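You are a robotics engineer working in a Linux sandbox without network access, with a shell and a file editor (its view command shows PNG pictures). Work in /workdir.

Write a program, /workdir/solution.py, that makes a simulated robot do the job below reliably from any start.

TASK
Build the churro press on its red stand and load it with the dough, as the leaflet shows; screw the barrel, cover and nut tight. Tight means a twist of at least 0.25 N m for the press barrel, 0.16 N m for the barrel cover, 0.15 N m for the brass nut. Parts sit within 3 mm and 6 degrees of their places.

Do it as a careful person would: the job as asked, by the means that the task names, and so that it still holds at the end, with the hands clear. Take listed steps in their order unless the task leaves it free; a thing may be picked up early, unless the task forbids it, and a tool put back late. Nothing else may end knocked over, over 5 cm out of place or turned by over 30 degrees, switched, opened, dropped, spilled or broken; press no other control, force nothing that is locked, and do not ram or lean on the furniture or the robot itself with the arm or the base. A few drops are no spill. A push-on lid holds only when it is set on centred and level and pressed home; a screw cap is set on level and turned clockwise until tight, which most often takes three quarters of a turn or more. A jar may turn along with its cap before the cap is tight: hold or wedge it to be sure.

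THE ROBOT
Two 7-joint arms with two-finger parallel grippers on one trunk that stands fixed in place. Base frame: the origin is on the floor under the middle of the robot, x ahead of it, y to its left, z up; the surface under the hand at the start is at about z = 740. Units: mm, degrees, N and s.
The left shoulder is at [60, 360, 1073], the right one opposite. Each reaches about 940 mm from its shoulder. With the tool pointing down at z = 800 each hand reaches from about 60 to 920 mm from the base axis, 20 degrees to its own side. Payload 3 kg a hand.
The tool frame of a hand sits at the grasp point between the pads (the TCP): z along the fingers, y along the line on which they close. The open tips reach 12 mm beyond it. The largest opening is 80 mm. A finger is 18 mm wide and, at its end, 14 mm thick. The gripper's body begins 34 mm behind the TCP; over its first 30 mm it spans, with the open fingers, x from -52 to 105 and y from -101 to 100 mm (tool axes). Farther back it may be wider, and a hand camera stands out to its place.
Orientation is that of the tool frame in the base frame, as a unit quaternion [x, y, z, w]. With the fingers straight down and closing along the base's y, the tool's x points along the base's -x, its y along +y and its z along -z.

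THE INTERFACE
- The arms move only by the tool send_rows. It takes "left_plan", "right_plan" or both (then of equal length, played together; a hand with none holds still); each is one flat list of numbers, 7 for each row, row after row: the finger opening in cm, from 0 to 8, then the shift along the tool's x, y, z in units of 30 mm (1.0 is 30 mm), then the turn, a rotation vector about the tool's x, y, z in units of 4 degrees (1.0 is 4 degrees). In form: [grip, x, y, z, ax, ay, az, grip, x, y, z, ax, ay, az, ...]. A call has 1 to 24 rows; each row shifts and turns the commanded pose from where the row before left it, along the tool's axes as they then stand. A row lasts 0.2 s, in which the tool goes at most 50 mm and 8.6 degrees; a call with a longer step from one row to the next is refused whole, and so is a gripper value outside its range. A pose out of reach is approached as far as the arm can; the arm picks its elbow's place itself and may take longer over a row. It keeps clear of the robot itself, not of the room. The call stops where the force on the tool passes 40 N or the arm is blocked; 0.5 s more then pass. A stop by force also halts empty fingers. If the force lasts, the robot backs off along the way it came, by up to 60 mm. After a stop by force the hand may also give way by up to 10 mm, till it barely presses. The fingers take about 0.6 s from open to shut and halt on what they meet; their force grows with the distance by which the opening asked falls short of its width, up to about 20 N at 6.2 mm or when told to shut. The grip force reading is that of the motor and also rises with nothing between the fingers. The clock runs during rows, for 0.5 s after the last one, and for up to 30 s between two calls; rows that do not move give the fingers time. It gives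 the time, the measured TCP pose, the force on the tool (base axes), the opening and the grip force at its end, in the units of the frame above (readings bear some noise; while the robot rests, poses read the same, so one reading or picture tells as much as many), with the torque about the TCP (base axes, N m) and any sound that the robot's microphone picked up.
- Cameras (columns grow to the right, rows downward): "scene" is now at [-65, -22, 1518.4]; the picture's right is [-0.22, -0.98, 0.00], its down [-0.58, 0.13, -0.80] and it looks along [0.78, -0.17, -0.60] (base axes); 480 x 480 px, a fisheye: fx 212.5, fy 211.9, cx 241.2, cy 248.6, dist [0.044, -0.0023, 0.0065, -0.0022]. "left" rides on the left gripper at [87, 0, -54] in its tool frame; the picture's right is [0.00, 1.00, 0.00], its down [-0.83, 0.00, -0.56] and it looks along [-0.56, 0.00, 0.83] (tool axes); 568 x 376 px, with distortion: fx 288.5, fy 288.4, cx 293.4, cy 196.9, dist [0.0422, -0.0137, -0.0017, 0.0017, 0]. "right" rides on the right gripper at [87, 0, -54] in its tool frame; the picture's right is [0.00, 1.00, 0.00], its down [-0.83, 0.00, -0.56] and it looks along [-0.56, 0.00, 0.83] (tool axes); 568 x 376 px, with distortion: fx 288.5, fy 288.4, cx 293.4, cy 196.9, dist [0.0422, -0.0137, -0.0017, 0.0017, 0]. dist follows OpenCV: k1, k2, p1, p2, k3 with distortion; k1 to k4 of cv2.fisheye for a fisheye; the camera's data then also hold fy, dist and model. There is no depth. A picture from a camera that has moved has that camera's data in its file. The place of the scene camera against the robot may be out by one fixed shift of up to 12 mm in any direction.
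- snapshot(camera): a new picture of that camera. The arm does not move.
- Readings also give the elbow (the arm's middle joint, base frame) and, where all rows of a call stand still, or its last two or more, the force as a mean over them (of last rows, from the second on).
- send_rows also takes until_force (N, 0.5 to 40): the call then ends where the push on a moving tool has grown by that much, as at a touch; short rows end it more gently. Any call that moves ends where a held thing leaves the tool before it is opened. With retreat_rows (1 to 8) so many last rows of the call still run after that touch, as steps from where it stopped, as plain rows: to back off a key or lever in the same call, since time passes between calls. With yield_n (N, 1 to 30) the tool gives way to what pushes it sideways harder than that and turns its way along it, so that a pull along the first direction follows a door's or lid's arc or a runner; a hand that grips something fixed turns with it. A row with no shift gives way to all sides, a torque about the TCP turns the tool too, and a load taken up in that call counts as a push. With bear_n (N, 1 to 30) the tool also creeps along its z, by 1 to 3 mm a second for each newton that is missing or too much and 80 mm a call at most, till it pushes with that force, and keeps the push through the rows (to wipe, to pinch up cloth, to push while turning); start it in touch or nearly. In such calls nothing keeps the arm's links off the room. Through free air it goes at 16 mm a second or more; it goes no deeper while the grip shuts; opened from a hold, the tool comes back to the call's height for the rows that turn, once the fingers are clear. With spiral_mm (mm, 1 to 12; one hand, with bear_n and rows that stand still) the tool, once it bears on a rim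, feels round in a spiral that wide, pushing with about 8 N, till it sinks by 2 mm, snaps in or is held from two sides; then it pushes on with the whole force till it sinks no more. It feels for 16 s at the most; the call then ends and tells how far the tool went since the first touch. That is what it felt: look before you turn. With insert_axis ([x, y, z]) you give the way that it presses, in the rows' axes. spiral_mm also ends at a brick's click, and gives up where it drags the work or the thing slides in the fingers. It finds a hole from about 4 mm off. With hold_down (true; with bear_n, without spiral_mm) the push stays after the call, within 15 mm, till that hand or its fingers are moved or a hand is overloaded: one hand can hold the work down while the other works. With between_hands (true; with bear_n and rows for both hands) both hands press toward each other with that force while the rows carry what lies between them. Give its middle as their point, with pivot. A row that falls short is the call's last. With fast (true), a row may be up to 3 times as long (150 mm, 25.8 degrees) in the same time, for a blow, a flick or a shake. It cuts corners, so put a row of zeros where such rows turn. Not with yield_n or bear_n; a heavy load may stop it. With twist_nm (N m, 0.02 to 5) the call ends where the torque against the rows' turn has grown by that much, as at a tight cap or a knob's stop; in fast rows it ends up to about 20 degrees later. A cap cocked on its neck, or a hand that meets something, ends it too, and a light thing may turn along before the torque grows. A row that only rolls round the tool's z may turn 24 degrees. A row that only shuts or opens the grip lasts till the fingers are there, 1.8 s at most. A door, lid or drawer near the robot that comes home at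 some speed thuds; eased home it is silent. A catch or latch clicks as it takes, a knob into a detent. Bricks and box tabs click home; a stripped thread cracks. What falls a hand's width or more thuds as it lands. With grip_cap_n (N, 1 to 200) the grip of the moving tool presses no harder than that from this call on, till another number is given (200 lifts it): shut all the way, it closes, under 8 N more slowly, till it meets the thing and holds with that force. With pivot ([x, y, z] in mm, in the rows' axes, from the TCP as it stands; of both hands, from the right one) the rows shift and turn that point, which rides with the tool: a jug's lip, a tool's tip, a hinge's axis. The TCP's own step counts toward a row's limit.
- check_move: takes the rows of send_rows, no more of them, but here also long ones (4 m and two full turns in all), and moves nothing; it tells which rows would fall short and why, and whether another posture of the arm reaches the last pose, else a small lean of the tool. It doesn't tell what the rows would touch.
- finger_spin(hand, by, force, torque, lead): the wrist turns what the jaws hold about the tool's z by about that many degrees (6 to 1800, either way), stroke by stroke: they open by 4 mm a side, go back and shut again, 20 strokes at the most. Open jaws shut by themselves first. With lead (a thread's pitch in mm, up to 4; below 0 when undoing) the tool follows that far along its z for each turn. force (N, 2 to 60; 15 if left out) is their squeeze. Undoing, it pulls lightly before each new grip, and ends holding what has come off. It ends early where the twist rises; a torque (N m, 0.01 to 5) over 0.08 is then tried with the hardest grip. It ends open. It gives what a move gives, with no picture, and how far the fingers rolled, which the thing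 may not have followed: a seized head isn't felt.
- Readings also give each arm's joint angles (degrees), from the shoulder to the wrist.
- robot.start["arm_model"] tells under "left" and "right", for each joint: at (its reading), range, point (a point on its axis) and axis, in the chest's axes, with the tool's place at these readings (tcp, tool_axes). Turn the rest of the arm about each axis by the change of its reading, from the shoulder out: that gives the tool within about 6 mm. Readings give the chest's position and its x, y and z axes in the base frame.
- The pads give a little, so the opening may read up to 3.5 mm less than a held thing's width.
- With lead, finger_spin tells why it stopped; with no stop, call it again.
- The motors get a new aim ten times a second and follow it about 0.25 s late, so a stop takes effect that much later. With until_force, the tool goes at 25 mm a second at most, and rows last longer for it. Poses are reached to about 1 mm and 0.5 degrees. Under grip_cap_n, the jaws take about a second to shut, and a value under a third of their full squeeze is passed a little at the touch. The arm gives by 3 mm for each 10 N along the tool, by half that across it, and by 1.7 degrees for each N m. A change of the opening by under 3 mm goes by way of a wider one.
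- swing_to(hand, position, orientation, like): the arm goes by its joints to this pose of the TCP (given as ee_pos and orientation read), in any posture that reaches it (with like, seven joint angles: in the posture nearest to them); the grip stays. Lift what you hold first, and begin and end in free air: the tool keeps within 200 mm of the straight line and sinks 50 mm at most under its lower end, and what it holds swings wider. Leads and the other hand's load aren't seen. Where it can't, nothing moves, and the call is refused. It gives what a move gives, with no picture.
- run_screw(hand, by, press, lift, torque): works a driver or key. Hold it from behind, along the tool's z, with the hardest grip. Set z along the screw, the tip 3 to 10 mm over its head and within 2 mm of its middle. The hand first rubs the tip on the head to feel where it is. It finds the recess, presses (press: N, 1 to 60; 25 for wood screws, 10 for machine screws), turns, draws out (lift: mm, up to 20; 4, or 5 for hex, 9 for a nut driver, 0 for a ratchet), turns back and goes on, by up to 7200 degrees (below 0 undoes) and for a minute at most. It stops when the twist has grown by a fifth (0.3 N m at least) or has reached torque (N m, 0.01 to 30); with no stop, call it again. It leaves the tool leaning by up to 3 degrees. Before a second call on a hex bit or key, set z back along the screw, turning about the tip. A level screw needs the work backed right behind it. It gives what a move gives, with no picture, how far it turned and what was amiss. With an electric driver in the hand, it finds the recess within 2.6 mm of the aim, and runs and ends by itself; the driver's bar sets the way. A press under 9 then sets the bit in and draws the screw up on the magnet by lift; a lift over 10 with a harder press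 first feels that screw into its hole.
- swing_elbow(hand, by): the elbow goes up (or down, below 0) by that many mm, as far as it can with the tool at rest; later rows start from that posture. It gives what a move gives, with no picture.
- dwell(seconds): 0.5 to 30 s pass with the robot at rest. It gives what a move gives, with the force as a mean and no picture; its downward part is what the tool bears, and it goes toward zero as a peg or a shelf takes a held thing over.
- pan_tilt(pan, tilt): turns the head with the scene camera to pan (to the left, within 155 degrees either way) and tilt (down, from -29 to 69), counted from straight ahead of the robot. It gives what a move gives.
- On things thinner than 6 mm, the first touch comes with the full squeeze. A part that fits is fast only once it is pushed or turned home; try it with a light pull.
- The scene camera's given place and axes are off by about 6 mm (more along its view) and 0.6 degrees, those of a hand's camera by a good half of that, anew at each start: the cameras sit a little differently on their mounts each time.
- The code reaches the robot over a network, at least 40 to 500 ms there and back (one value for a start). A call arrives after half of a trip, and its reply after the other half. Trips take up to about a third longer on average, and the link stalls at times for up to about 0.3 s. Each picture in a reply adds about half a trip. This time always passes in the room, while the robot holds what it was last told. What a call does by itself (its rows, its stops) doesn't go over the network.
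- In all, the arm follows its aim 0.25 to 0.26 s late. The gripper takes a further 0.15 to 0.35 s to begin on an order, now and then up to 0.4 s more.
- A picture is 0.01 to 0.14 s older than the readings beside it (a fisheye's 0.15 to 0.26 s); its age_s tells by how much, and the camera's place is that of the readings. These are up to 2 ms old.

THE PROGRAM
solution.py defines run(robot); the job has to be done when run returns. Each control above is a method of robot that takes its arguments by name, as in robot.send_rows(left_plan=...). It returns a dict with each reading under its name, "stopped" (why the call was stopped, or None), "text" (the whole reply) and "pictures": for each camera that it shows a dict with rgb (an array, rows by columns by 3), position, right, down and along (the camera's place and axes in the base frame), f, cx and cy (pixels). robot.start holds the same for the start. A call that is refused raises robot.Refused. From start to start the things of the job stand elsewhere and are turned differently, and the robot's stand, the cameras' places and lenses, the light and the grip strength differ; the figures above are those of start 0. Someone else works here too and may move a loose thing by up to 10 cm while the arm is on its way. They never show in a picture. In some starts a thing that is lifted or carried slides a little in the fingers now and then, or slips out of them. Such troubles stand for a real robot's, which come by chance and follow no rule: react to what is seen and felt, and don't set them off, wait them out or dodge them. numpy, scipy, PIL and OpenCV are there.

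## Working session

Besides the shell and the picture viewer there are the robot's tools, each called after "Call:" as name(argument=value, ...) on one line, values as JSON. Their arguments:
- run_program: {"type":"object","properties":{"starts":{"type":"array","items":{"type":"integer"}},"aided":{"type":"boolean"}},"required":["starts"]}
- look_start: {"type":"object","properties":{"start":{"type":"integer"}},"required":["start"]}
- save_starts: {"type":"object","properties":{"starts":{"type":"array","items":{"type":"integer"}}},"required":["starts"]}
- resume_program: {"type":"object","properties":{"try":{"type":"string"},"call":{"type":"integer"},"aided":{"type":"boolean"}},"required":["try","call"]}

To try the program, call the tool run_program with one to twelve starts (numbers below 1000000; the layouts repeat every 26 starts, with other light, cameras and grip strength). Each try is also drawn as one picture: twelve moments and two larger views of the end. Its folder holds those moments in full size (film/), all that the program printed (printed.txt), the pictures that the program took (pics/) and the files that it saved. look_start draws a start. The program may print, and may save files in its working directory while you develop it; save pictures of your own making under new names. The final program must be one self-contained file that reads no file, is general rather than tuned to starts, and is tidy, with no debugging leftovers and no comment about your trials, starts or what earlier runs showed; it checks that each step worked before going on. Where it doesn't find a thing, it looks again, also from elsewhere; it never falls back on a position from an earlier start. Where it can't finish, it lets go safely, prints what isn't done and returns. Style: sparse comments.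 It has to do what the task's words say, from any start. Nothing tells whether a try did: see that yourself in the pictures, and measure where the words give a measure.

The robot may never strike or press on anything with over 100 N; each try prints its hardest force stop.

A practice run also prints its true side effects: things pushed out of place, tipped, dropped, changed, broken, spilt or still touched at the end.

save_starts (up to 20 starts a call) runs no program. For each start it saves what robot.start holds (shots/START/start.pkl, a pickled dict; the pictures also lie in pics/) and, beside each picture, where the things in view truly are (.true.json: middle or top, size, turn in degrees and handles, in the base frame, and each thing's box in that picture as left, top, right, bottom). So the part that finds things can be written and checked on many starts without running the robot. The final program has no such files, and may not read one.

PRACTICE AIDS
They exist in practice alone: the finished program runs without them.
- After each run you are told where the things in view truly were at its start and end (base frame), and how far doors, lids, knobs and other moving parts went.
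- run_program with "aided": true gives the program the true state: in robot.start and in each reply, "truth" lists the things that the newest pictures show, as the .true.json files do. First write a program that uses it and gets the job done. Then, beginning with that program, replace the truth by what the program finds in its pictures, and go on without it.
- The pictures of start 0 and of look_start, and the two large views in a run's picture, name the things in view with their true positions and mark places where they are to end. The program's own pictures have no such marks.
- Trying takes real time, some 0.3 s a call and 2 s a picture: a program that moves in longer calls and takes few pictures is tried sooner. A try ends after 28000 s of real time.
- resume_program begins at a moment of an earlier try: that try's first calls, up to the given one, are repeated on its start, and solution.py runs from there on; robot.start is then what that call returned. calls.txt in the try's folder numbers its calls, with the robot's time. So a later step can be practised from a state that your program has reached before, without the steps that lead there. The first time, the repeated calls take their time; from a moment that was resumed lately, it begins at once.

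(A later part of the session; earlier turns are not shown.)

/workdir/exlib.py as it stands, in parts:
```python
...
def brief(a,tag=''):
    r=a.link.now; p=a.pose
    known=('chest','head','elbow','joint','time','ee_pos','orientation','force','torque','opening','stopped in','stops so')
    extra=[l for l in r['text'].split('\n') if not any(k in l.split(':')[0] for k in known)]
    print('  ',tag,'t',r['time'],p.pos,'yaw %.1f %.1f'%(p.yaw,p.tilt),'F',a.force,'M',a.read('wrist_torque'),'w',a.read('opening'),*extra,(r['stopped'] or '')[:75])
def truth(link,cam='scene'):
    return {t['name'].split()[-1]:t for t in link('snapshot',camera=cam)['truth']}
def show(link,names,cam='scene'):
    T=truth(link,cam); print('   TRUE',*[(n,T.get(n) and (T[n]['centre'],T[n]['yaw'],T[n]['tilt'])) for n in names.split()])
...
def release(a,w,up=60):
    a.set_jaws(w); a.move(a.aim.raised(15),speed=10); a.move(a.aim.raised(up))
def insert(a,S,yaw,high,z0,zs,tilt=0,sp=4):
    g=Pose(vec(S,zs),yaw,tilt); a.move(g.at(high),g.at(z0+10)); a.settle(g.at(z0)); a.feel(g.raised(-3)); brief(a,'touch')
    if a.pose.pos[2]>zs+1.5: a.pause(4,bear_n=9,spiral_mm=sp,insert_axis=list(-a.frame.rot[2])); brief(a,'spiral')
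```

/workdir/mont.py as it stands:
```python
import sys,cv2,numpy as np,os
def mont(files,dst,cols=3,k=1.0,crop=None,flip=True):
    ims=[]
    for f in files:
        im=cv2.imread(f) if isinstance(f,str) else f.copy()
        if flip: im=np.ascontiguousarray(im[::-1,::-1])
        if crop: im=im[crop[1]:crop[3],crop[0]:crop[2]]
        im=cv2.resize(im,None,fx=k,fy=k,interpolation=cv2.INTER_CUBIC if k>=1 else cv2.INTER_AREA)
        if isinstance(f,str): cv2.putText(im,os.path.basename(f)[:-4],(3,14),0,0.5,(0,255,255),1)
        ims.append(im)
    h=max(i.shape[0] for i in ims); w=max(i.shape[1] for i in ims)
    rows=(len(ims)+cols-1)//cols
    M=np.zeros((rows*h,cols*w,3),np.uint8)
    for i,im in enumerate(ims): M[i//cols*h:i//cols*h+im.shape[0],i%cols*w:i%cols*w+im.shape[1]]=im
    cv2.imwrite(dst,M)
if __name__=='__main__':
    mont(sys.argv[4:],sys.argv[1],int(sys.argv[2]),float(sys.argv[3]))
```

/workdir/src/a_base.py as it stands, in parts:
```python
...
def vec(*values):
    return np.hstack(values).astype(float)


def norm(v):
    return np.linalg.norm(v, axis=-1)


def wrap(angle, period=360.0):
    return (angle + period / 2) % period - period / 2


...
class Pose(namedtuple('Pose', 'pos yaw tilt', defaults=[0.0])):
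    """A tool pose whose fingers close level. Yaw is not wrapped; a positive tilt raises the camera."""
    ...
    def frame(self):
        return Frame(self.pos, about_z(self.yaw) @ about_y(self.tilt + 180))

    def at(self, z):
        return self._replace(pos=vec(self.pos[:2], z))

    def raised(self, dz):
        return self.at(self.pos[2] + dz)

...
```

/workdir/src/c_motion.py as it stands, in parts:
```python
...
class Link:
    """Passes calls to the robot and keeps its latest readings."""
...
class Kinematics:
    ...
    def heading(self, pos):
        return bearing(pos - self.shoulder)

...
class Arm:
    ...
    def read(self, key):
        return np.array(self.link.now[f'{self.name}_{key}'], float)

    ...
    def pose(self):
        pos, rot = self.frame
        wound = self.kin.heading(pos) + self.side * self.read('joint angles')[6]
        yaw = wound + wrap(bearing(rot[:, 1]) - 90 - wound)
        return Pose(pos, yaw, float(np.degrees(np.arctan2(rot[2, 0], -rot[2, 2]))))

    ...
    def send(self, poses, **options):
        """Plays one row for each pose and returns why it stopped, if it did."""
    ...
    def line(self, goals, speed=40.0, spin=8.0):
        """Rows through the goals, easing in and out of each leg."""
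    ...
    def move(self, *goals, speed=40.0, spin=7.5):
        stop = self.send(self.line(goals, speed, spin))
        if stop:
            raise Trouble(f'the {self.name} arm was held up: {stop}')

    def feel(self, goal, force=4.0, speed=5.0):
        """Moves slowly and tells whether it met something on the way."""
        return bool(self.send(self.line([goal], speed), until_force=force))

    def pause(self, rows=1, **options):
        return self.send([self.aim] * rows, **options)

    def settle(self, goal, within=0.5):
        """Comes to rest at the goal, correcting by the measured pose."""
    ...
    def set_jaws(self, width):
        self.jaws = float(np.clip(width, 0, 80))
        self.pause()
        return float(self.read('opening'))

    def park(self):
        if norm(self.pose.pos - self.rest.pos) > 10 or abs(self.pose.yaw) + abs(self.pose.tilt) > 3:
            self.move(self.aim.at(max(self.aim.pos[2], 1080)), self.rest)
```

View /workdir/runs/016_start24/film.png

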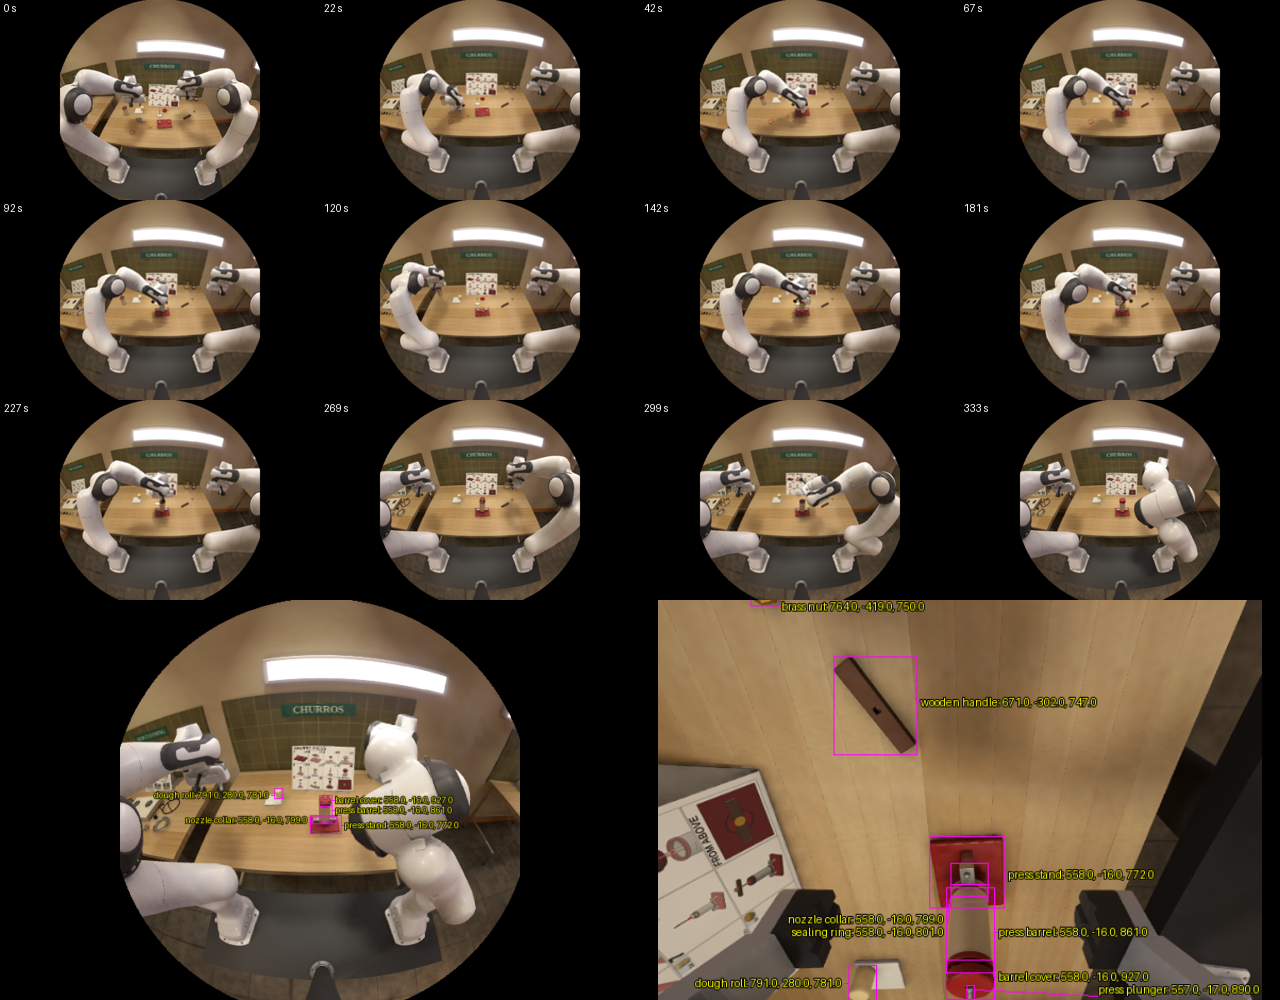

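```bash
cd /workdir && cat >> exlib.py <<'E'
def pick2(a,name,dz,yaw,w,high,tilt=0):
    for k in range(4):
        c=truth(a.link)[name]; yw=yaw(c) if callable(yaw) else yaw
        g=Pose(vec(c['centre'][:2],c['centre'][2]+dz),yw,tilt); a.jaws=min(80,w+24)
        a.move(a.aim.at(max(high,a.aim.pos[2])),g.at(high),g.raised(30))
        c2=truth(a.link,a.name).get(name,c)
        if norm(np.array(c2['centre'])-c['centre'])>1.5: print('moved'); continue
        a.settle(g.raised(10)); a.feel(g,force=7); a.set_jaws(0); brief(a,'grip '+name)
        try:
            a.move(g.raised(15),speed=10); a.move(g.at(high))
            if a.read('opening')>3: return
        except Lost: print('lost')
def strokes(a,S,y0,y1,tilt,tw,hold,w,names,n=14):
    for k in range(n):
        p=a.pose; dn=list(-p.frame.rot[2]); e=Pose(vec(S,p.pos[2]),y1,tilt)
        a.move(e._replace(yaw=y0))
        stop=a.send(a.line([e],spin=7.5),twist_nm=tw,bear_n=4,insert_axis=dn); brief(a,'stroke')
        if k==0: print(a.read('joint angles'))
        if stop: break
        z=a.pose.pos[2]; a.set_jaws(w); a.move(Pose(vec(S,z+0.7),y0,tilt)); show(a.link,names,a.name); a.set_jaws(0)
    a.pause(3); brief(a,'held')
    for i in range(6):
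        if abs(a.read('wrist_torque')[2])>hold: break
        a.send([a.aim._replace(yaw=a.aim.yaw-0.5)]*3); brief(a,'tweak')
E
cat > ex11.py <<'E'
def run(robot):
    link=Link(robot); L=Arm(link,'left'); R=Arm(link,'right'); L.park(); R.park(); link('pan_tilt',pan=0,tilt=45); T=truth(link)
    S=np.array(T['stand']['centre'][:2]); sy=T['stand']['yaw']; a=L
    pick2(a,'collar',12,lambda c:c['yaw'],47,940); insert(a,S,sy,940,835,811); release(a,70,100)
    pick2(a,'nozzle',10,0,36,940); insert(a,S,0,940,835,825); release(a,60,100)
    pick2(a,'ring',10.5,-30,59,940); insert(a,S,-90,940,840,811.5); release(a,80,100); show(link,'stand collar nozzle ring',a.name)
    pick2(a,'barrel',33,0,58,980)
    az=a.kin.heading(vec(S,0)); y0=az+95; y1=az-185
    g=Pose(vec(S,900),y0); a.move(g.at(980),g.at(930)); a.settle(g.at(915))
    a.feel(g.at(896)); brief(a,'touch'); a.pause(3,bear_n=6)
    strokes(a,S,y0,y1,0,0.3,0.36,76,'barrel',6)
    release(a,80,80); a.park()
    pick2(a,'roll',31,0,43,1020); insert(a,S,0,1020,990,934); release(a,70,80); show(link,'barrel roll',a.name)
    a.park(); a=R
    pick2(a,'plunger',48,lambda c:c['yaw']-90,10,1060); insert(a,S,sy+90,1060,1042,996); release(a,50,80); show(link,'barrel roll plunger',a.name)
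    a.move(Pose(vec(600,-300,1080),100),Pose(vec(700,-250,1000),140,45))
    pick2(a,'cover',5,145,60,1000,45); a.move(a.aim.at(1070)); show(link,'cover',a.name); print(a.pose)
    az=a.kin.heading(vec(S,0)); y0=az+125; y1=az-40
    g=Pose(vec(S,1042),y0,45); a.move(g.at(1070)); a.settle(g); show(link,'cover plunger',a.name); print(a.read('joint angles'))
    for z in (1010,980,950,925):
        t=a.feel(g.at(z),force=5); brief(a,'down')
        if t: break
    show(link,'barrel roll plunger cover',a.name); dn=list(-g.frame.rot[2])
    if a.pose.pos[2]>936: a.pause(4,bear_n=6,spiral_mm=2,insert_axis=dn); brief(a,'spiral'); show(link,'barrel roll plunger cover',a.name)
    strokes(a,S,y0,y1,45,0.25,0.24,76,'plunger cover',10)
    show(link,'stand barrel plunger cover',a.name)
    a.set_jaws(80); a.move(a.aim._replace(pos=a.aim.pos+vec(0,0,110)),speed=25); a.move(Pose(vec(560,-330,1080),0))
    pick2(a,'handle',7,lambda c:c['yaw']-180,24,1070); P=truth(link)['plunger']; print(P)
    yaw=wrap(P['yaw'],90); g=Pose(vec(P['centre'][:2],1036),yaw); a.move(g.at(1070)); a.settle(g); link('snapshot',camera='right'); a.feel(g.at(998)); brief(a,'handle')
    if a.pose.pos[2]>1003: a.pause(4,bear_n=6,spiral_mm=2); brief(a,'spiral')
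    release(a,50,70); show(link,'plunger handle',a.name)
    pick2(a,'nut',4,lambda c:wrap(c['yaw']+22.5,45),26,1070); P=truth(link)['plunger']
    g=Pose(vec(P['centre'][:2],1036),az+190); a.move(g.at(1070)); a.settle(g); link('snapshot',camera='right'); a.feel(g.at(1010)); brief(a,'nut'); show(link,'plunger handle nut',a.name)
    a.pause(3,bear_n=5); brief(a,'bear'); show(link,'plunger handle nut',a.name)
    strokes(a,np.array(P['centre'][:2]),az+190,az-80,0,0.2,0.2,44,'plunger handle nut',8)
    release(a,50,70); show(link,'plunger handle nut',a.name)
E
cat src/a_base.py src/c_motion.py exlib.py ex11.py > solution.py
```

```text
(no output)
```

Call:
run_program(starts=[24], aided=true)

```text
start 24: the program crashed; ended at 303 s after 195 calls; force stops 0; side effects: press plunger is still touched; picture: runs/017_start24/film.png
truly, at the start (base frame, mm): press stand middle [558.0, -16.0, 772.0], turned -86.0 degrees; nozzle collar middle [604.0, 267.0, 753.0], turned 66.0 degrees; star nozzle middle [510.0, 144.0, 747.0], turned 56.0 degrees; sealing ring middle [428.0, 322.0, 743.0], turned 64.0 degrees; dough roll middle [772.0, 268.0, 781.0], turned -139.0 degrees; press plunger middle [685.0, 41.0, 808.0], turned 148.0 degrees; wooden handle middle [671.0, -302.0, 747.0], turned 122.0 degrees; press barrel middle [695.0, 473.0, 797.0], turned -167.0 degrees; barrel cover middle [775.0, -22.0, 752.0], turned -33.0 degrees; brass nut middle [764.0, -419.0, 750.0], turned -78.0 degrees; dough board middle [765.0, 313.0, 746.0], turned -88.0 degrees; churro press leaflet middle [957.0, -11.0, 873.0], turned -93.0 degrees
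truly, at the end (base frame, mm): press stand middle [558.0, -16.0, 772.0], turned -86.0 degrees; nozzle collar middle [558.0, -15.0, 799.0], turned -87.0 degrees; sealing ring middle [558.0, -15.0, 801.0], turned 2.0 degrees; dough roll middle [557.0, -15.0, 851.0], turned -140.0 degrees; press plunger middle [559.0, -16.0, 948.0], turned 94.0 degrees; wooden handle middle [671.0, -302.0, 747.0], turned 122.0 degrees; press barrel middle [558.0, -15.0, 861.0], turned -118.0 degrees; barrel cover middle [775.0, -22.0, 752.0], turned -33.0 degrees; brass nut middle [764.0, -419.0, 750.0], turned -78.0 degrees; churro press leaflet middle [957.0, -11.0, 873.0], turned -93.0 degrees; dough board middle [765.0, 313.0, 746.0], turned -88.0 degrees
57.4 
   TRUE ('barrel', ([558.0, -15.0, 862.0], 131.0, 0))
   stroke t 208.5 [557.3 -15.1 891.4] yaw -194.9 0.3 F [-3.   2.3  5.8] M [ 0.23  0.21 -0.09] w 57.2 stopped in row 16 (left hand): the torque grew by the amount asked; the com
   held t 209.8 [557.1 -15.1 891.4] yaw -194.9 0.5 F [-0.96  0.61  0.56] M [ 0.02  0.03 -0.3 ] w 57.2 
   tweak t 211.0 [557.6 -15.1 891.4] yaw -194.9 0.2 F [-2.06  0.83  2.86] M [-0.01  0.14 -0.06] w 57.2 
   tweak t 212.2 [557.7 -15.1 891.4] yaw -195.2 0.4 F [-0.87  0.35  2.39] M [0.03 0.   0.15] w 57.2 
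   tweak t 213.4 [557.7 -15.  891.4] yaw -195.3 0.4 F [-0.54  0.24  2.54] M [-0.03 -0.03  0.18] w 57.2 
   tweak t 214.7 [558.3 -15.  891.3] yaw -196.0 0.5 F [-0.05  0.5   2.58] M [ 0.   -0.06  0.18] w 57.2 
   tweak t 215.9 [558.  -15.  891.3] yaw -196.4 0.5 F [-0.96  0.19  2.99] M [-0.02  0.    0.32] w 57.2 
   tweak t 217.1 [557.8 -15.  891.3] yaw -196.8 0.5 F [-1.13  0.43  2.96] M [0.03 0.   0.36] w 57.2 
   grip roll t 240.6 [772.4 268.3 812.8] yaw 0.0 -0.1 F [-0.1  -0.2  -0.14] M [ 0.   -0.02 -0.02] w 41.9 
   touch t 252.0 [558.  -16.2 930.8] yaw -0.1 -0.3 F [ 1.1 -0.3 -1.3] M [ 0.02  0.01 -0.02] w 41.9 
   TRUE ('barrel', ([558.0, -15.0, 861.0], -118.0, 0)) ('roll', ([556.0, -15.0, 851.0], -140.0, 0))
   grip plunger t 275.3 [684.6  40.5 855.1] yaw 58.0 0.3 F [ 0.17 -0.13 -0.03] M [0.   0.01 0.02] w 8.8 
   touch t 289.6 [558.6 -15.4 995.2] yaw 4.1 0.3 F [-0.7  0.   1.5] M [-0.05  0.01  0.02] w 8.8 
   TRUE ('barrel', ([558.0, -15.0, 861.0], -118.0, 0)) ('roll', ([556.0, -15.0, 851.0], -140.0, 0)) ('plunger', ([559.0, -16.0, 948.0], 94.0, 0))
Traceback (most recent call last):
  File "solution.py", line 329, in run
    pick2(a,'cover',5,145,60,1000,45); a.move(a.aim.at(1070)); show(link,'cover',a.name); print(a.pose)
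    ~~~~~^^^^^^^^^^^^^^^^^^^^^^^^^^^^
  File "solution.py", line 293, in pick2
    a.move(a.aim.at(max(high,a.aim.pos[2])),g.at(high),g.raised(30))
    ~~~~~~^^^^^^^^^^^^^^^^^^^^^^^^^^^^^^^^^^^^^^^^^^^^^^^^^^^^^^^^^^
  File "solution.py", line 241, in move
    raise Trouble(f'the {self.name} arm was held up: {stop}')
<run_path>.Trouble: the right arm was held up: stopped in row 12 (right hand): the arm was blocked (forearm on something outside); the commanded pose is now the measured one
```

```bash
cd /workdir && python3 - <<'E'
s=open('ex11.py').read()
s=s.replace("""T=truth(link)
    S=""","""T=truth(link)
    a=R; pick2(a,'cover',10,0,60,940); g=Pose(vec(520,-260,762),0); a.move(g.at(940),g.raised(20)); a.feel(g.raised(-2)); release(a,80,100); a.park()
    S=""")
s=s.replace("a.move(Pose(vec(600,-300,1080),100),Pose(vec(700,-250,1000),140,45))\n    pick2(a,'cover',5,145,60,1000,45)","a.move(Pose(vec(520,-260,1080),0),Pose(vec(520,-260,1000),0,45))\n    pick2(a,'cover',5,0,60,1000,45)")
open('ex11.py','w').write(s)
E
cat src/a_base.py src/c_motion.py exlib.py ex11.py > solution.py; grep -n "cover" ex11.py | cut -c1-120
```

```text
3:    a=R; pick2(a,'cover',10,0,60,940); g=Pose(vec(520,-260,762),0); a.move(g.at(940),g.raised(20)); a.feel(g.raised(-2
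18:    pick2(a,'cover',5,0,60,1000,45); a.move(a.aim.at(1070)); show(link,'cover',a.name); print(a.pose)
20:    g=Pose(vec(S,1042),y0,45); a.move(g.at(1070)); a.settle(g); show(link,'cover plunger',a.name); print(a.read('join
24:    show(link,'barrel roll plunger cover',a.name); dn=list(-g.frame.rot[2])
25:    if a.pose.pos[2]>936: a.pause(4,bear_n=6,spiral_mm=2,insert_axis=dn); brief(a,'spiral'); show(link,'barrel roll p
26:    strokes(a,S,y0,y1,45,0.25,0.24,76,'plunger cover',10)
27:    show(link,'stand barrel plunger cover',a.name)
```

Call:
run_program(starts=[24], aided=true)

```text
start 24: the program crashed; ended at 484 s after 333 calls; force stops 0; side effects: press handle is still touched; press nut is still touched; picture: runs/018_start24/film.png
truly, at the start (base frame, mm): press stand middle [558.0, -16.0, 772.0], turned -86.0 degrees; nozzle collar middle [604.0, 267.0, 753.0], turned 66.0 degrees; star nozzle middle [510.0, 144.0, 747.0], turned 56.0 degrees; sealing ring middle [428.0, 322.0, 743.0], turned 64.0 degrees; dough roll middle [772.0, 268.0, 781.0], turned -139.0 degrees; press plunger middle [685.0, 41.0, 808.0], turned 148.0 degrees; wooden handle middle [671.0, -302.0, 747.0], turned 122.0 degrees; press barrel middle [695.0, 473.0, 797.0], turned -167.0 degrees; barrel cover middle [775.0, -22.0, 752.0], turned -33.0 degrees; brass nut middle [764.0, -419.0, 750.0], turned -78.0 degrees; dough board middle [765.0, 313.0, 746.0], turned -88.0 degrees; churro press leaflet middle [957.0, -11.0, 873.0], turned -93.0 degrees
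truly, at the end (base frame, mm): press stand middle [558.0, -16.0, 772.0], turned -86.0 degrees; nozzle collar middle [557.0, -16.0, 800.0], turned -86.0 degrees; sealing ring middle [557.0, -16.0, 802.0], turned 4.0 degrees; dough roll middle [550.0, -19.0, 851.0], turned -141.0 degrees; press plunger middle [542.0, -17.0, 948.0], turned -105.0 degrees; wooden handle middle [537.0, -18.0, 995.0], turned -15.0 degrees; press barrel middle [551.0, -17.0, 861.0], turned -118.0 degrees; barrel cover middle [545.0, -17.0, 927.0], turned 61.0 degrees; brass nut middle [535.0, -18.0, 1015.0], turned -135.0 degrees; churro press leaflet middle [957.0, -11.0, 873.0], turned -93.0 degrees
  handle t 387.7 [ 557.8  -15.2 1001.8] yaw 3.3 -0.0 F [-1.   0.5  0.2] M [0.03 0.01 0.01] w 23.7 stopped in row 9 (right hand): the force on the tool changed by as much as 
   TRUE ('plunger', ([558.0, -15.0, 948.0], 93.0, 0)) ('handle', ([558.0, -15.0, 995.0], -177.0, 0))
   grip nut t 407.5 [ 762.8 -419.1  754. ] yaw -10.1 0.1 F [-0.25  0.31  0.24] M [-0.01  0.    0.02] w 24.4 
   nut t 429.0 [ 557.2  -15.  1022.1] yaw 224.6 -0.1 F [ 0.2 -0.3 -0.5] M [ 0.09 -0.03  0.01] w 24.4 stopped in row 6 (right hand): the force on the tool changed by as much as 
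   TRUE ('plunger', ([557.0, -16.0, 948.0], 92.0, 1)) ('handle', ([557.0, -16.0, 995.0], -177.0, 1)) ('nut', ([556.0, -16.0, 1018.0], 157.0, 1))
   bear t 430.4 [ 558.2  -14.7 1021.8] yaw 224.6 -0.2 F [-0.25 -0.06  3.55] M [0.   0.09 0.01] w 24.4 
   TRUE ('plunger', ([558.0, -16.0, 948.0], 92.0, 0)) ('handle', ([558.0, -16.0, 995.0], -177.0, 0)) ('nut', ([558.0, -16.0, 1017.0], 157.0, 0))
   stroke t 435.6 [ 557.9  -15.9 1021.5] yaw -45.5 -0.1 F [-0.8  2.   2.4] M [ 0.01  0.   -0.01] w 24.4 
[ 28.   12.4   7.1 110.   -1.7  57.5  81.3]
   TRUE ('plunger', ([559.0, -16.0, 948.0], 74.0, 0)) ('handle', ([559.0, -16.0, 995.0], 163.0, 0)) ('nut', ([559.0, -16.0, 1017.0], -113.0, 0))
   stroke t 452.6 [ 558.1  -15.5 1019.2] yaw -45.0 -0.0 F [ 0.5 -0.8  3.9] M [-0.08  0.05  0.  ] w 24.9 
   TRUE ('plunger', ([558.0, -15.0, 948.0], 66.0, 0)) ('handle', ([558.0, -15.0, 995.0], 156.0, 0)) ('nut', ([558.0, -15.0, 1016.0], -23.0, 0))
   stroke t 469.9 [ 557.6  -16.2 1015.9] yaw -45.5 -0.0 F [0.9 0.  3.5] M [-0.04 -0.04  0.  ] w 23.7 
   TRUE ('plunger', ([554.0, -19.0, 949.0], -110.0, 3)) ('handle', ([553.0, -21.0, 996.0], -11.0, 3)) ('nut', ([553.0, -22.0, 1016.0], -105.0, 3))
Traceback (most recent call last):
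  File "solution.py", line 348, in run
    strokes(a,np.array(P['centre'][:2]),az+190,az-80,0,0.2,0.2,44,'plunger handle nut',8)
    ~~~~~~~^^^^^^^^^^^^^^^^^^^^^^^^^^^^^^^^^^^^^^^^^^^^^^^^^^^^^^^^^^^^^^^^^^^^^^^^^^^^^^
  File "solution.py", line 305, in strokes
    stop=a.send(a.line([e],spin=7.5),twist_nm=tw,bear_n=4,insert_axis=dn); brief(a,'stroke')
  File "solution.py", line 219, in send
    raise Lost('the part slipped out of the fingers')
<run_path>.Lost: the part slipped out of the fingers
```

```bash
cd /workdir && sed -n '/grip plunger/,$p' runs/018_start24/printed.txt | cut -c1-230 | head -60; ls runs/018_start24/pics | tail -40 | tr '\n' ' '
```

```text
   grip plunger t 286.0 [686.2  42.  856. ] yaw 57.6 -0.1 F [-0.14  0.   -0.26] M [ 0.03  0.02 -0.02] w 8.9 
   touch t 298.5 [558.7 -15.7 996.1] yaw 4.2 0.1 F [ 0.5 -0.6 -0.2] M [-0.01 -0.07  0.02] w 8.7 stopped in row 11 (right hand): the force on the tool changed by as much as
   TRUE ('barrel', ([558.0, -16.0, 861.0], -118.0, 0)) ('roll', ([556.0, -19.0, 851.0], -140.0, 0)) ('plunger', ([558.0, -16.0, 948.0], 95.0, 0))
   grip cover t 317.9 [ 519.5 -258.4  756.9] yaw -0.1 45.2 F [-0.03  0.03  0.11] M [ 0.01 -0.01 -0.02] w 58.8 
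   TRUE ('cover', ([521.0, -257.0, 1065.0], -33.0, 0))
Pose(pos=array([ 519.7, -257.2, 1070. ]), yaw=np.float64(-0.07957646484949343), tilt=45.17772612838333)
   TRUE ('cover', ([557.0, -16.0, 1037.0], 126.0, 0)) ('plunger', ([558.0, -16.0, 948.0], 95.0, 0))
[ 27.    5.7  15.2 123.  -62.7  46.6 -74.2]
   down t 336.0 [ 558.2  -15.6 1009.5] yaw 159.6 45.2 F [ 0.2  0.2 -0.8] M [ 0.   -0.01  0.01] w 58.8 
   down t 338.0 [557.9 -15.9 980.6] yaw 159.6 45.2 F [-0.3  0.8 -1.2] M [ 0.01  0.04 -0.03] w 58.8 
   down t 340.0 [558.8 -15.6 951. ] yaw 159.6 45.2 F [ 0.1 -0.2 -0.7] M [-0.05  0.   -0.02] w 58.8 
   down t 341.9 [558.5 -16.4 933. ] yaw 159.6 45.2 F [ 0.3 -0.6  1.2] M [-0.03  0.04  0.02] w 58.8 stopped in row 6 (right hand): the force on the tool changed by as much as 
   TRUE ('barrel', ([558.0, -16.0, 861.0], -118.0, 0)) ('roll', ([556.0, -19.0, 851.0], -140.0, 0)) ('plunger', ([558.0, -16.0, 948.0], 94.0, 0)) ('cover', ([558.0, -16.0, 927.0], 126.0, 0))
   stroke t 346.0 [558.2 -15.9 932.8] yaw 97.1 45.1 F [ 1.7 -1.5  0.1] M [ 0.01 -0.12 -0.08] w 58.8 stopped in row 10 (right hand): the torque grew by the amount asked; the co
[ 35.6  36.2  12.5  89.4 -39.9  90.  -36.4]
   held t 347.2 [558.1 -15.9 932.8] yaw 97.2 45.1 F [0.79 0.1  0.14] M [ 0.04 -0.02 -0.03] w 58.8 
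   tweak t 348.4 [558.1 -15.9 932.8] yaw 97.1 45.2 F [0.95 0.41 0.19] M [ 0.03 -0.05 -0.03] w 58.8 
   tweak t 349.7 [558.3 -15.9 932.8] yaw 96.4 45.1 F [ 0.32 -0.02 -0.63] M [0.03 0.03 0.09] w 58.8 
   tweak t 350.9 [558.5 -15.9 932.8] yaw 95.9 45.0 F [ 0.32  0.05 -0.5 ] M [0.02 0.02 0.06] w 58.8 
   tweak t 352.1 [558.6 -15.9 932.8] yaw 95.5 45.1 F [0.06 0.07 0.14] M [-0.03  0.    0.09] w 58.8 
   tweak t 353.4 [558.7 -15.9 932.8] yaw 95.0 45.1 F [-0.07 -0.15  0.4 ] M [0.05 0.02 0.09] w 58.8 
   tweak t 354.6 [558.5 -15.9 932.9] yaw 94.5 45.1 F [-0.29 -0.13 -0.27] M [ 0.   -0.02  0.09] w 58.8 
   TRUE ('stand', ([558.0, -16.0, 772.0], -86.0, 0)) ('barrel', ([559.0, -16.0, 861.0], -119.0, 0)) ('plunger', ([558.0, -15.0, 948.0], 93.0, 0)) ('cover', ([559.0, -16.0, 927.0], 61.0, 0))
   grip handle t 372.2 [ 671.  -301.4  753.8] yaw -57.7 0.1 F [-0.04 -0.04  0.2 ] M [0.   0.02 0.  ] w 23.7 
{'name': 'press plunger', 'centre': [558.0, -15.0, 948.0], 'size': [47.0, 47.0, 136.0], 'yaw': 93.0, 'tilt': 0, 'foot_top_z': [880.0, 1015.0]}
   handle t 387.7 [ 557.8  -15.2 1001.8] yaw 3.3 -0.0 F [-1.   0.5  0.2] M [0.03 0.01 0.01] w 23.7 stopped in row 9 (right hand): the force on the tool changed by as much as 
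   TRUE ('plunger', ([558.0, -15.0, 948.0], 93.0, 0)) ('handle', ([558.0, -15.0, 995.0], -177.0, 0))
   grip nut t 407.5 [ 762.8 -419.1  754. ] yaw -10.1 0.1 F [-0.25  0.31  0.24] M [-0.01  0.    0.02] w 24.4 
   nut t 429.0 [ 557.2  -15.  1022.1] yaw 224.6 -0.1 F [ 0.2 -0.3 -0.5] M [ 0.09 -0.03  0.01] w 24.4 stopped in row 6 (right hand): the force on the tool changed by as much as 
   TRUE ('plunger', ([557.0, -16.0, 948.0], 92.0, 1)) ('handle', ([557.0, -16.0, 995.0], -177.0, 1)) ('nut', ([556.0, -16.0, 1018.0], 157.0, 1))
   bear t 430.4 [ 558.2  -14.7 1021.8] yaw 224.6 -0.2 F [-0.25 -0.06  3.55] M [0.   0.09 0.01] w 24.4 
   TRUE ('plunger', ([558.0, -16.0, 948.0], 92.0, 0)) ('handle', ([558.0, -16.0, 995.0], -177.0, 0)) ('nut', ([558.0, -16.0, 1017.0], 157.0, 0))
   stroke t 435.6 [ 557.9  -15.9 1021.5] yaw -45.5 -0.1 F [-0.8  2.   2.4] M [ 0.01  0.   -0.01] w 24.4 
[ 28.   12.4   7.1 110.   -1.7  57.5  81.3]
   TRUE ('plunger', ([559.0, -16.0, 948.0], 74.0, 0)) ('handle', ([559.0, -16.0, 995.0], 163.0, 0)) ('nut', ([559.0, -16.0, 1017.0], -113.0, 0))
   stroke t 452.6 [ 558.1  -15.5 1019.2] yaw -45.0 -0.0 F [ 0.5 -0.8  3.9] M [-0.08  0.05  0.  ] w 24.9 
   TRUE ('plunger', ([558.0, -15.0, 948.0], 66.0, 0)) ('handle', ([558.0, -15.0, 995.0], 156.0, 0)) ('nut', ([558.0, -15.0, 1016.0], -23.0, 0))
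   stroke t 469.9 [ 557.6  -16.2 1015.9] yaw -45.5 -0.0 F [0.9 0.  3.5] M [-0.04 -0.04  0.  ] w 23.7 
   TRUE ('plunger', ([554.0, -19.0, 949.0], -110.0, 3)) ('handle', ([553.0, -21.0, 996.0], -11.0, 3)) ('nut', ([553.0, -22.0, 1016.0], -105.0, 3))
Traceback (most recent call last):
  File "solution.py", line 348, in run
    strokes(a,np.array(P['centre'][:2]),az+190,az-80,0,0.2,0.2,44,'plunger handle nut',8)
    ~~~~~~~^^^^^^^^^^^^^^^^^^^^^^^^^^^^^^^^^^^^^^^^^^^^^^^^^^^^^^^^^^^^^^^^^^^^^^^^^^^^^^
  File "solution.py", line 305, in strokes
    stop=a.send(a.line([e],spin=7.5),twist_nm=tw,bear_n=4,insert_axis=dn); brief(a,'stroke')
  File "solution.py", line 219, in send
    raise Lost('the part slipped out of the fingers')
<run_path>.Lost: the part slipped out of the fingers
242_scene.json 242_scene.png 244_right.json 244_right.png 257_right.json 257_right.png 267_right.json 267_right.png 273_right.json 273_right.png 283_right.json 283_right.png 288_scene.json 288_scene.png 290_right.json 290_right.png 298_scene.json 298_scene.png 307_right.json 307_right.png 312_right.json 312_right.png 313_scene.json 313_scene.png 315_right.json 315_right.png 329_scene.json 329_scene.png 341_right.json 341_right.png 343_right.json 343_right.png 345_right.json 345_right.png 352_right.json 352_right.png 360_right.json 360_right.png 367_right.json 367_right.png 
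```

View /workdir/runs/018_start24/film.png

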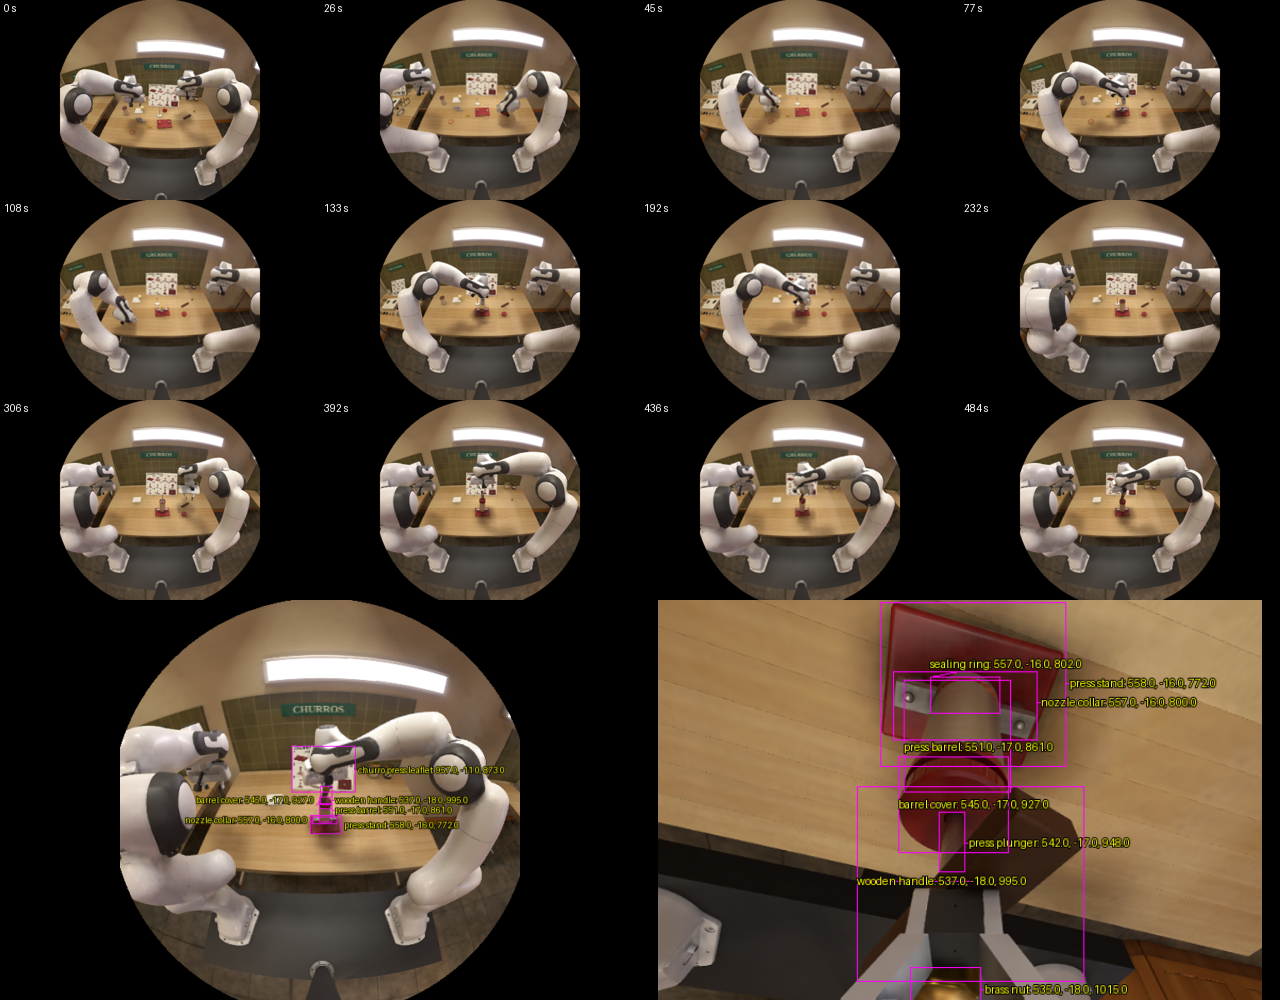

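```bash
cd /workdir && P=runs/018_start24/pics; ls $P | grep png | tr '\n' ' '; python3 mont.py v/m1.png 3 0.9 $P/244_right.png $P/257_right.png $P/267_right.png $P/273_right.png $P/283_right.png $P/307_right.png $P/312_right.png $P/341_right.png $P/352_right.png
```

```text
000_left.png 000_right.png 000_scene.png 005_scene.png 006_scene.png 009_right.png 028_scene.png 030_left.png 031_scene.png 033_left.png 068_scene.png 070_left.png 092_scene.png 094_left.png 116_left.png 117_scene.png 119_left.png 152_left.png 160_left.png 168_left.png 180_scene.png 182_left.png 212_left.png 214_scene.png 216_right.png 239_right.png 242_scene.png 244_right.png 257_right.png 267_right.png 273_right.png 283_right.png 288_scene.png 290_right.png 298_scene.png 307_right.png 312_right.png 313_scene.png 315_right.png 329_scene.png 341_right.png 343_right.png 345_right.png 352_right.png 360_right.png 367_right.png 
```

View /workdir/v/m1.png

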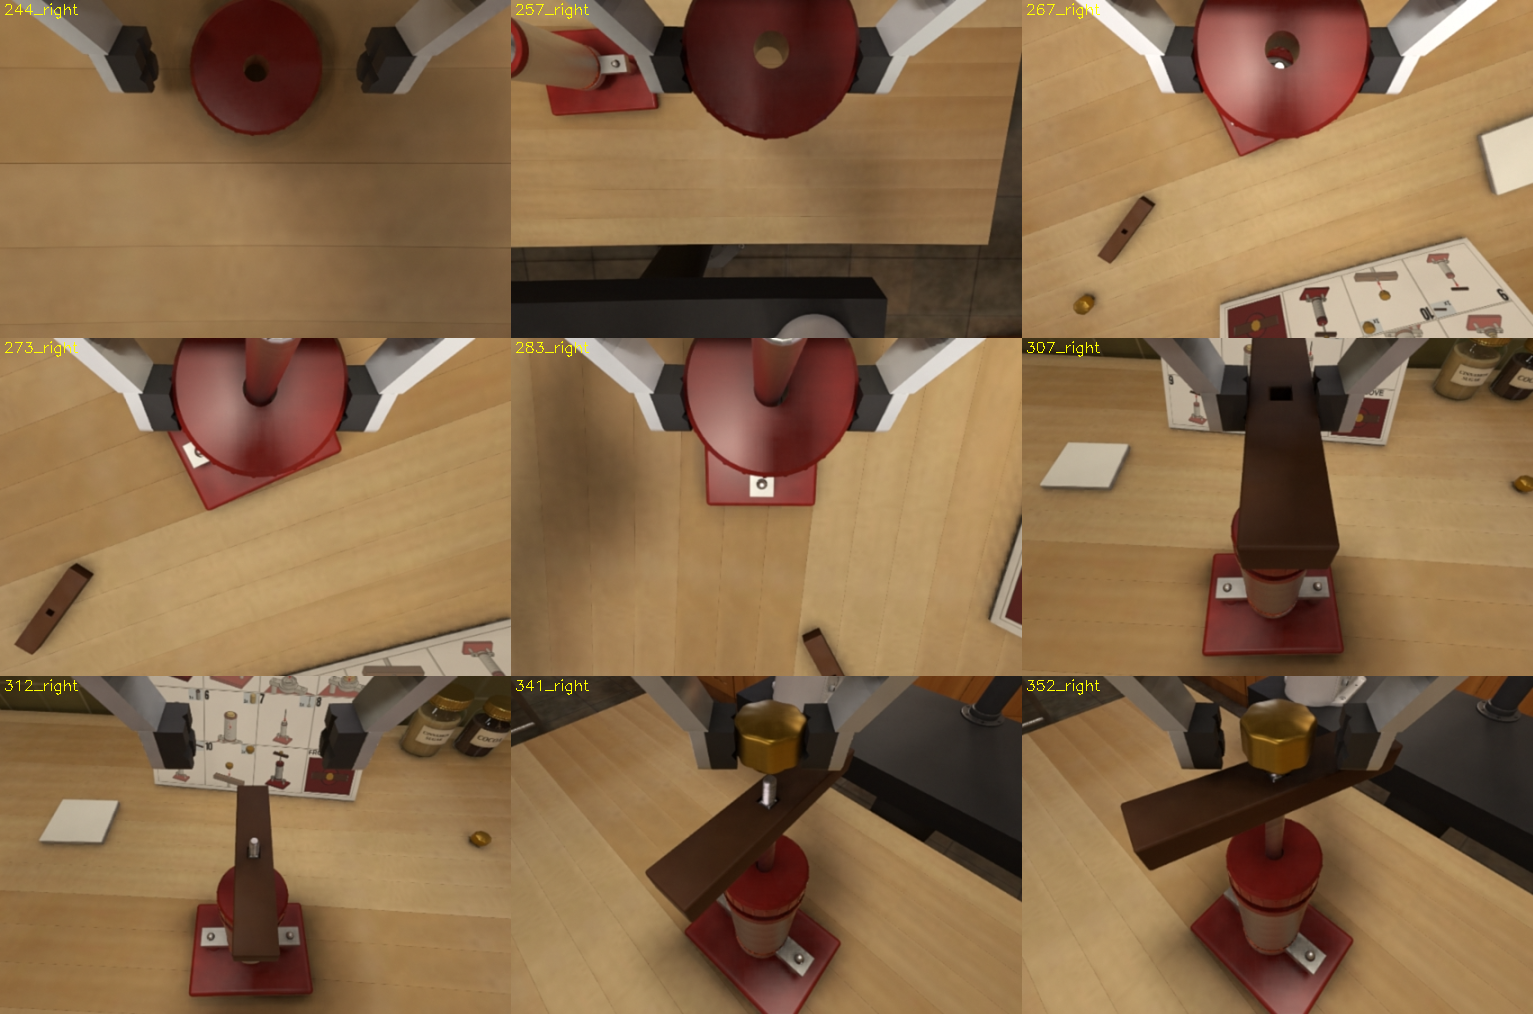

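```bash
cd /workdir && ls shots/0 shots/0/pics; python3 - <<'E'
import mont,glob
fs=[f'shots/{s}/pics/'+sorted(x.split('/')[-1] for x in glob.glob(f'shots/{s}/pics/*left.png'))[0] for s in range(0,26)]
mont.mont(fs[:20],'v/m2.png',4,0.68)
E
```

```text
shots/0:
pics
start.pkl

shots/0/pics:
000_left.json
000_left.png
000_left.true.json
000_right.json
000_right.png
000_right.true.json
000_scene.json
000_scene.png
000_scene.true.json
```

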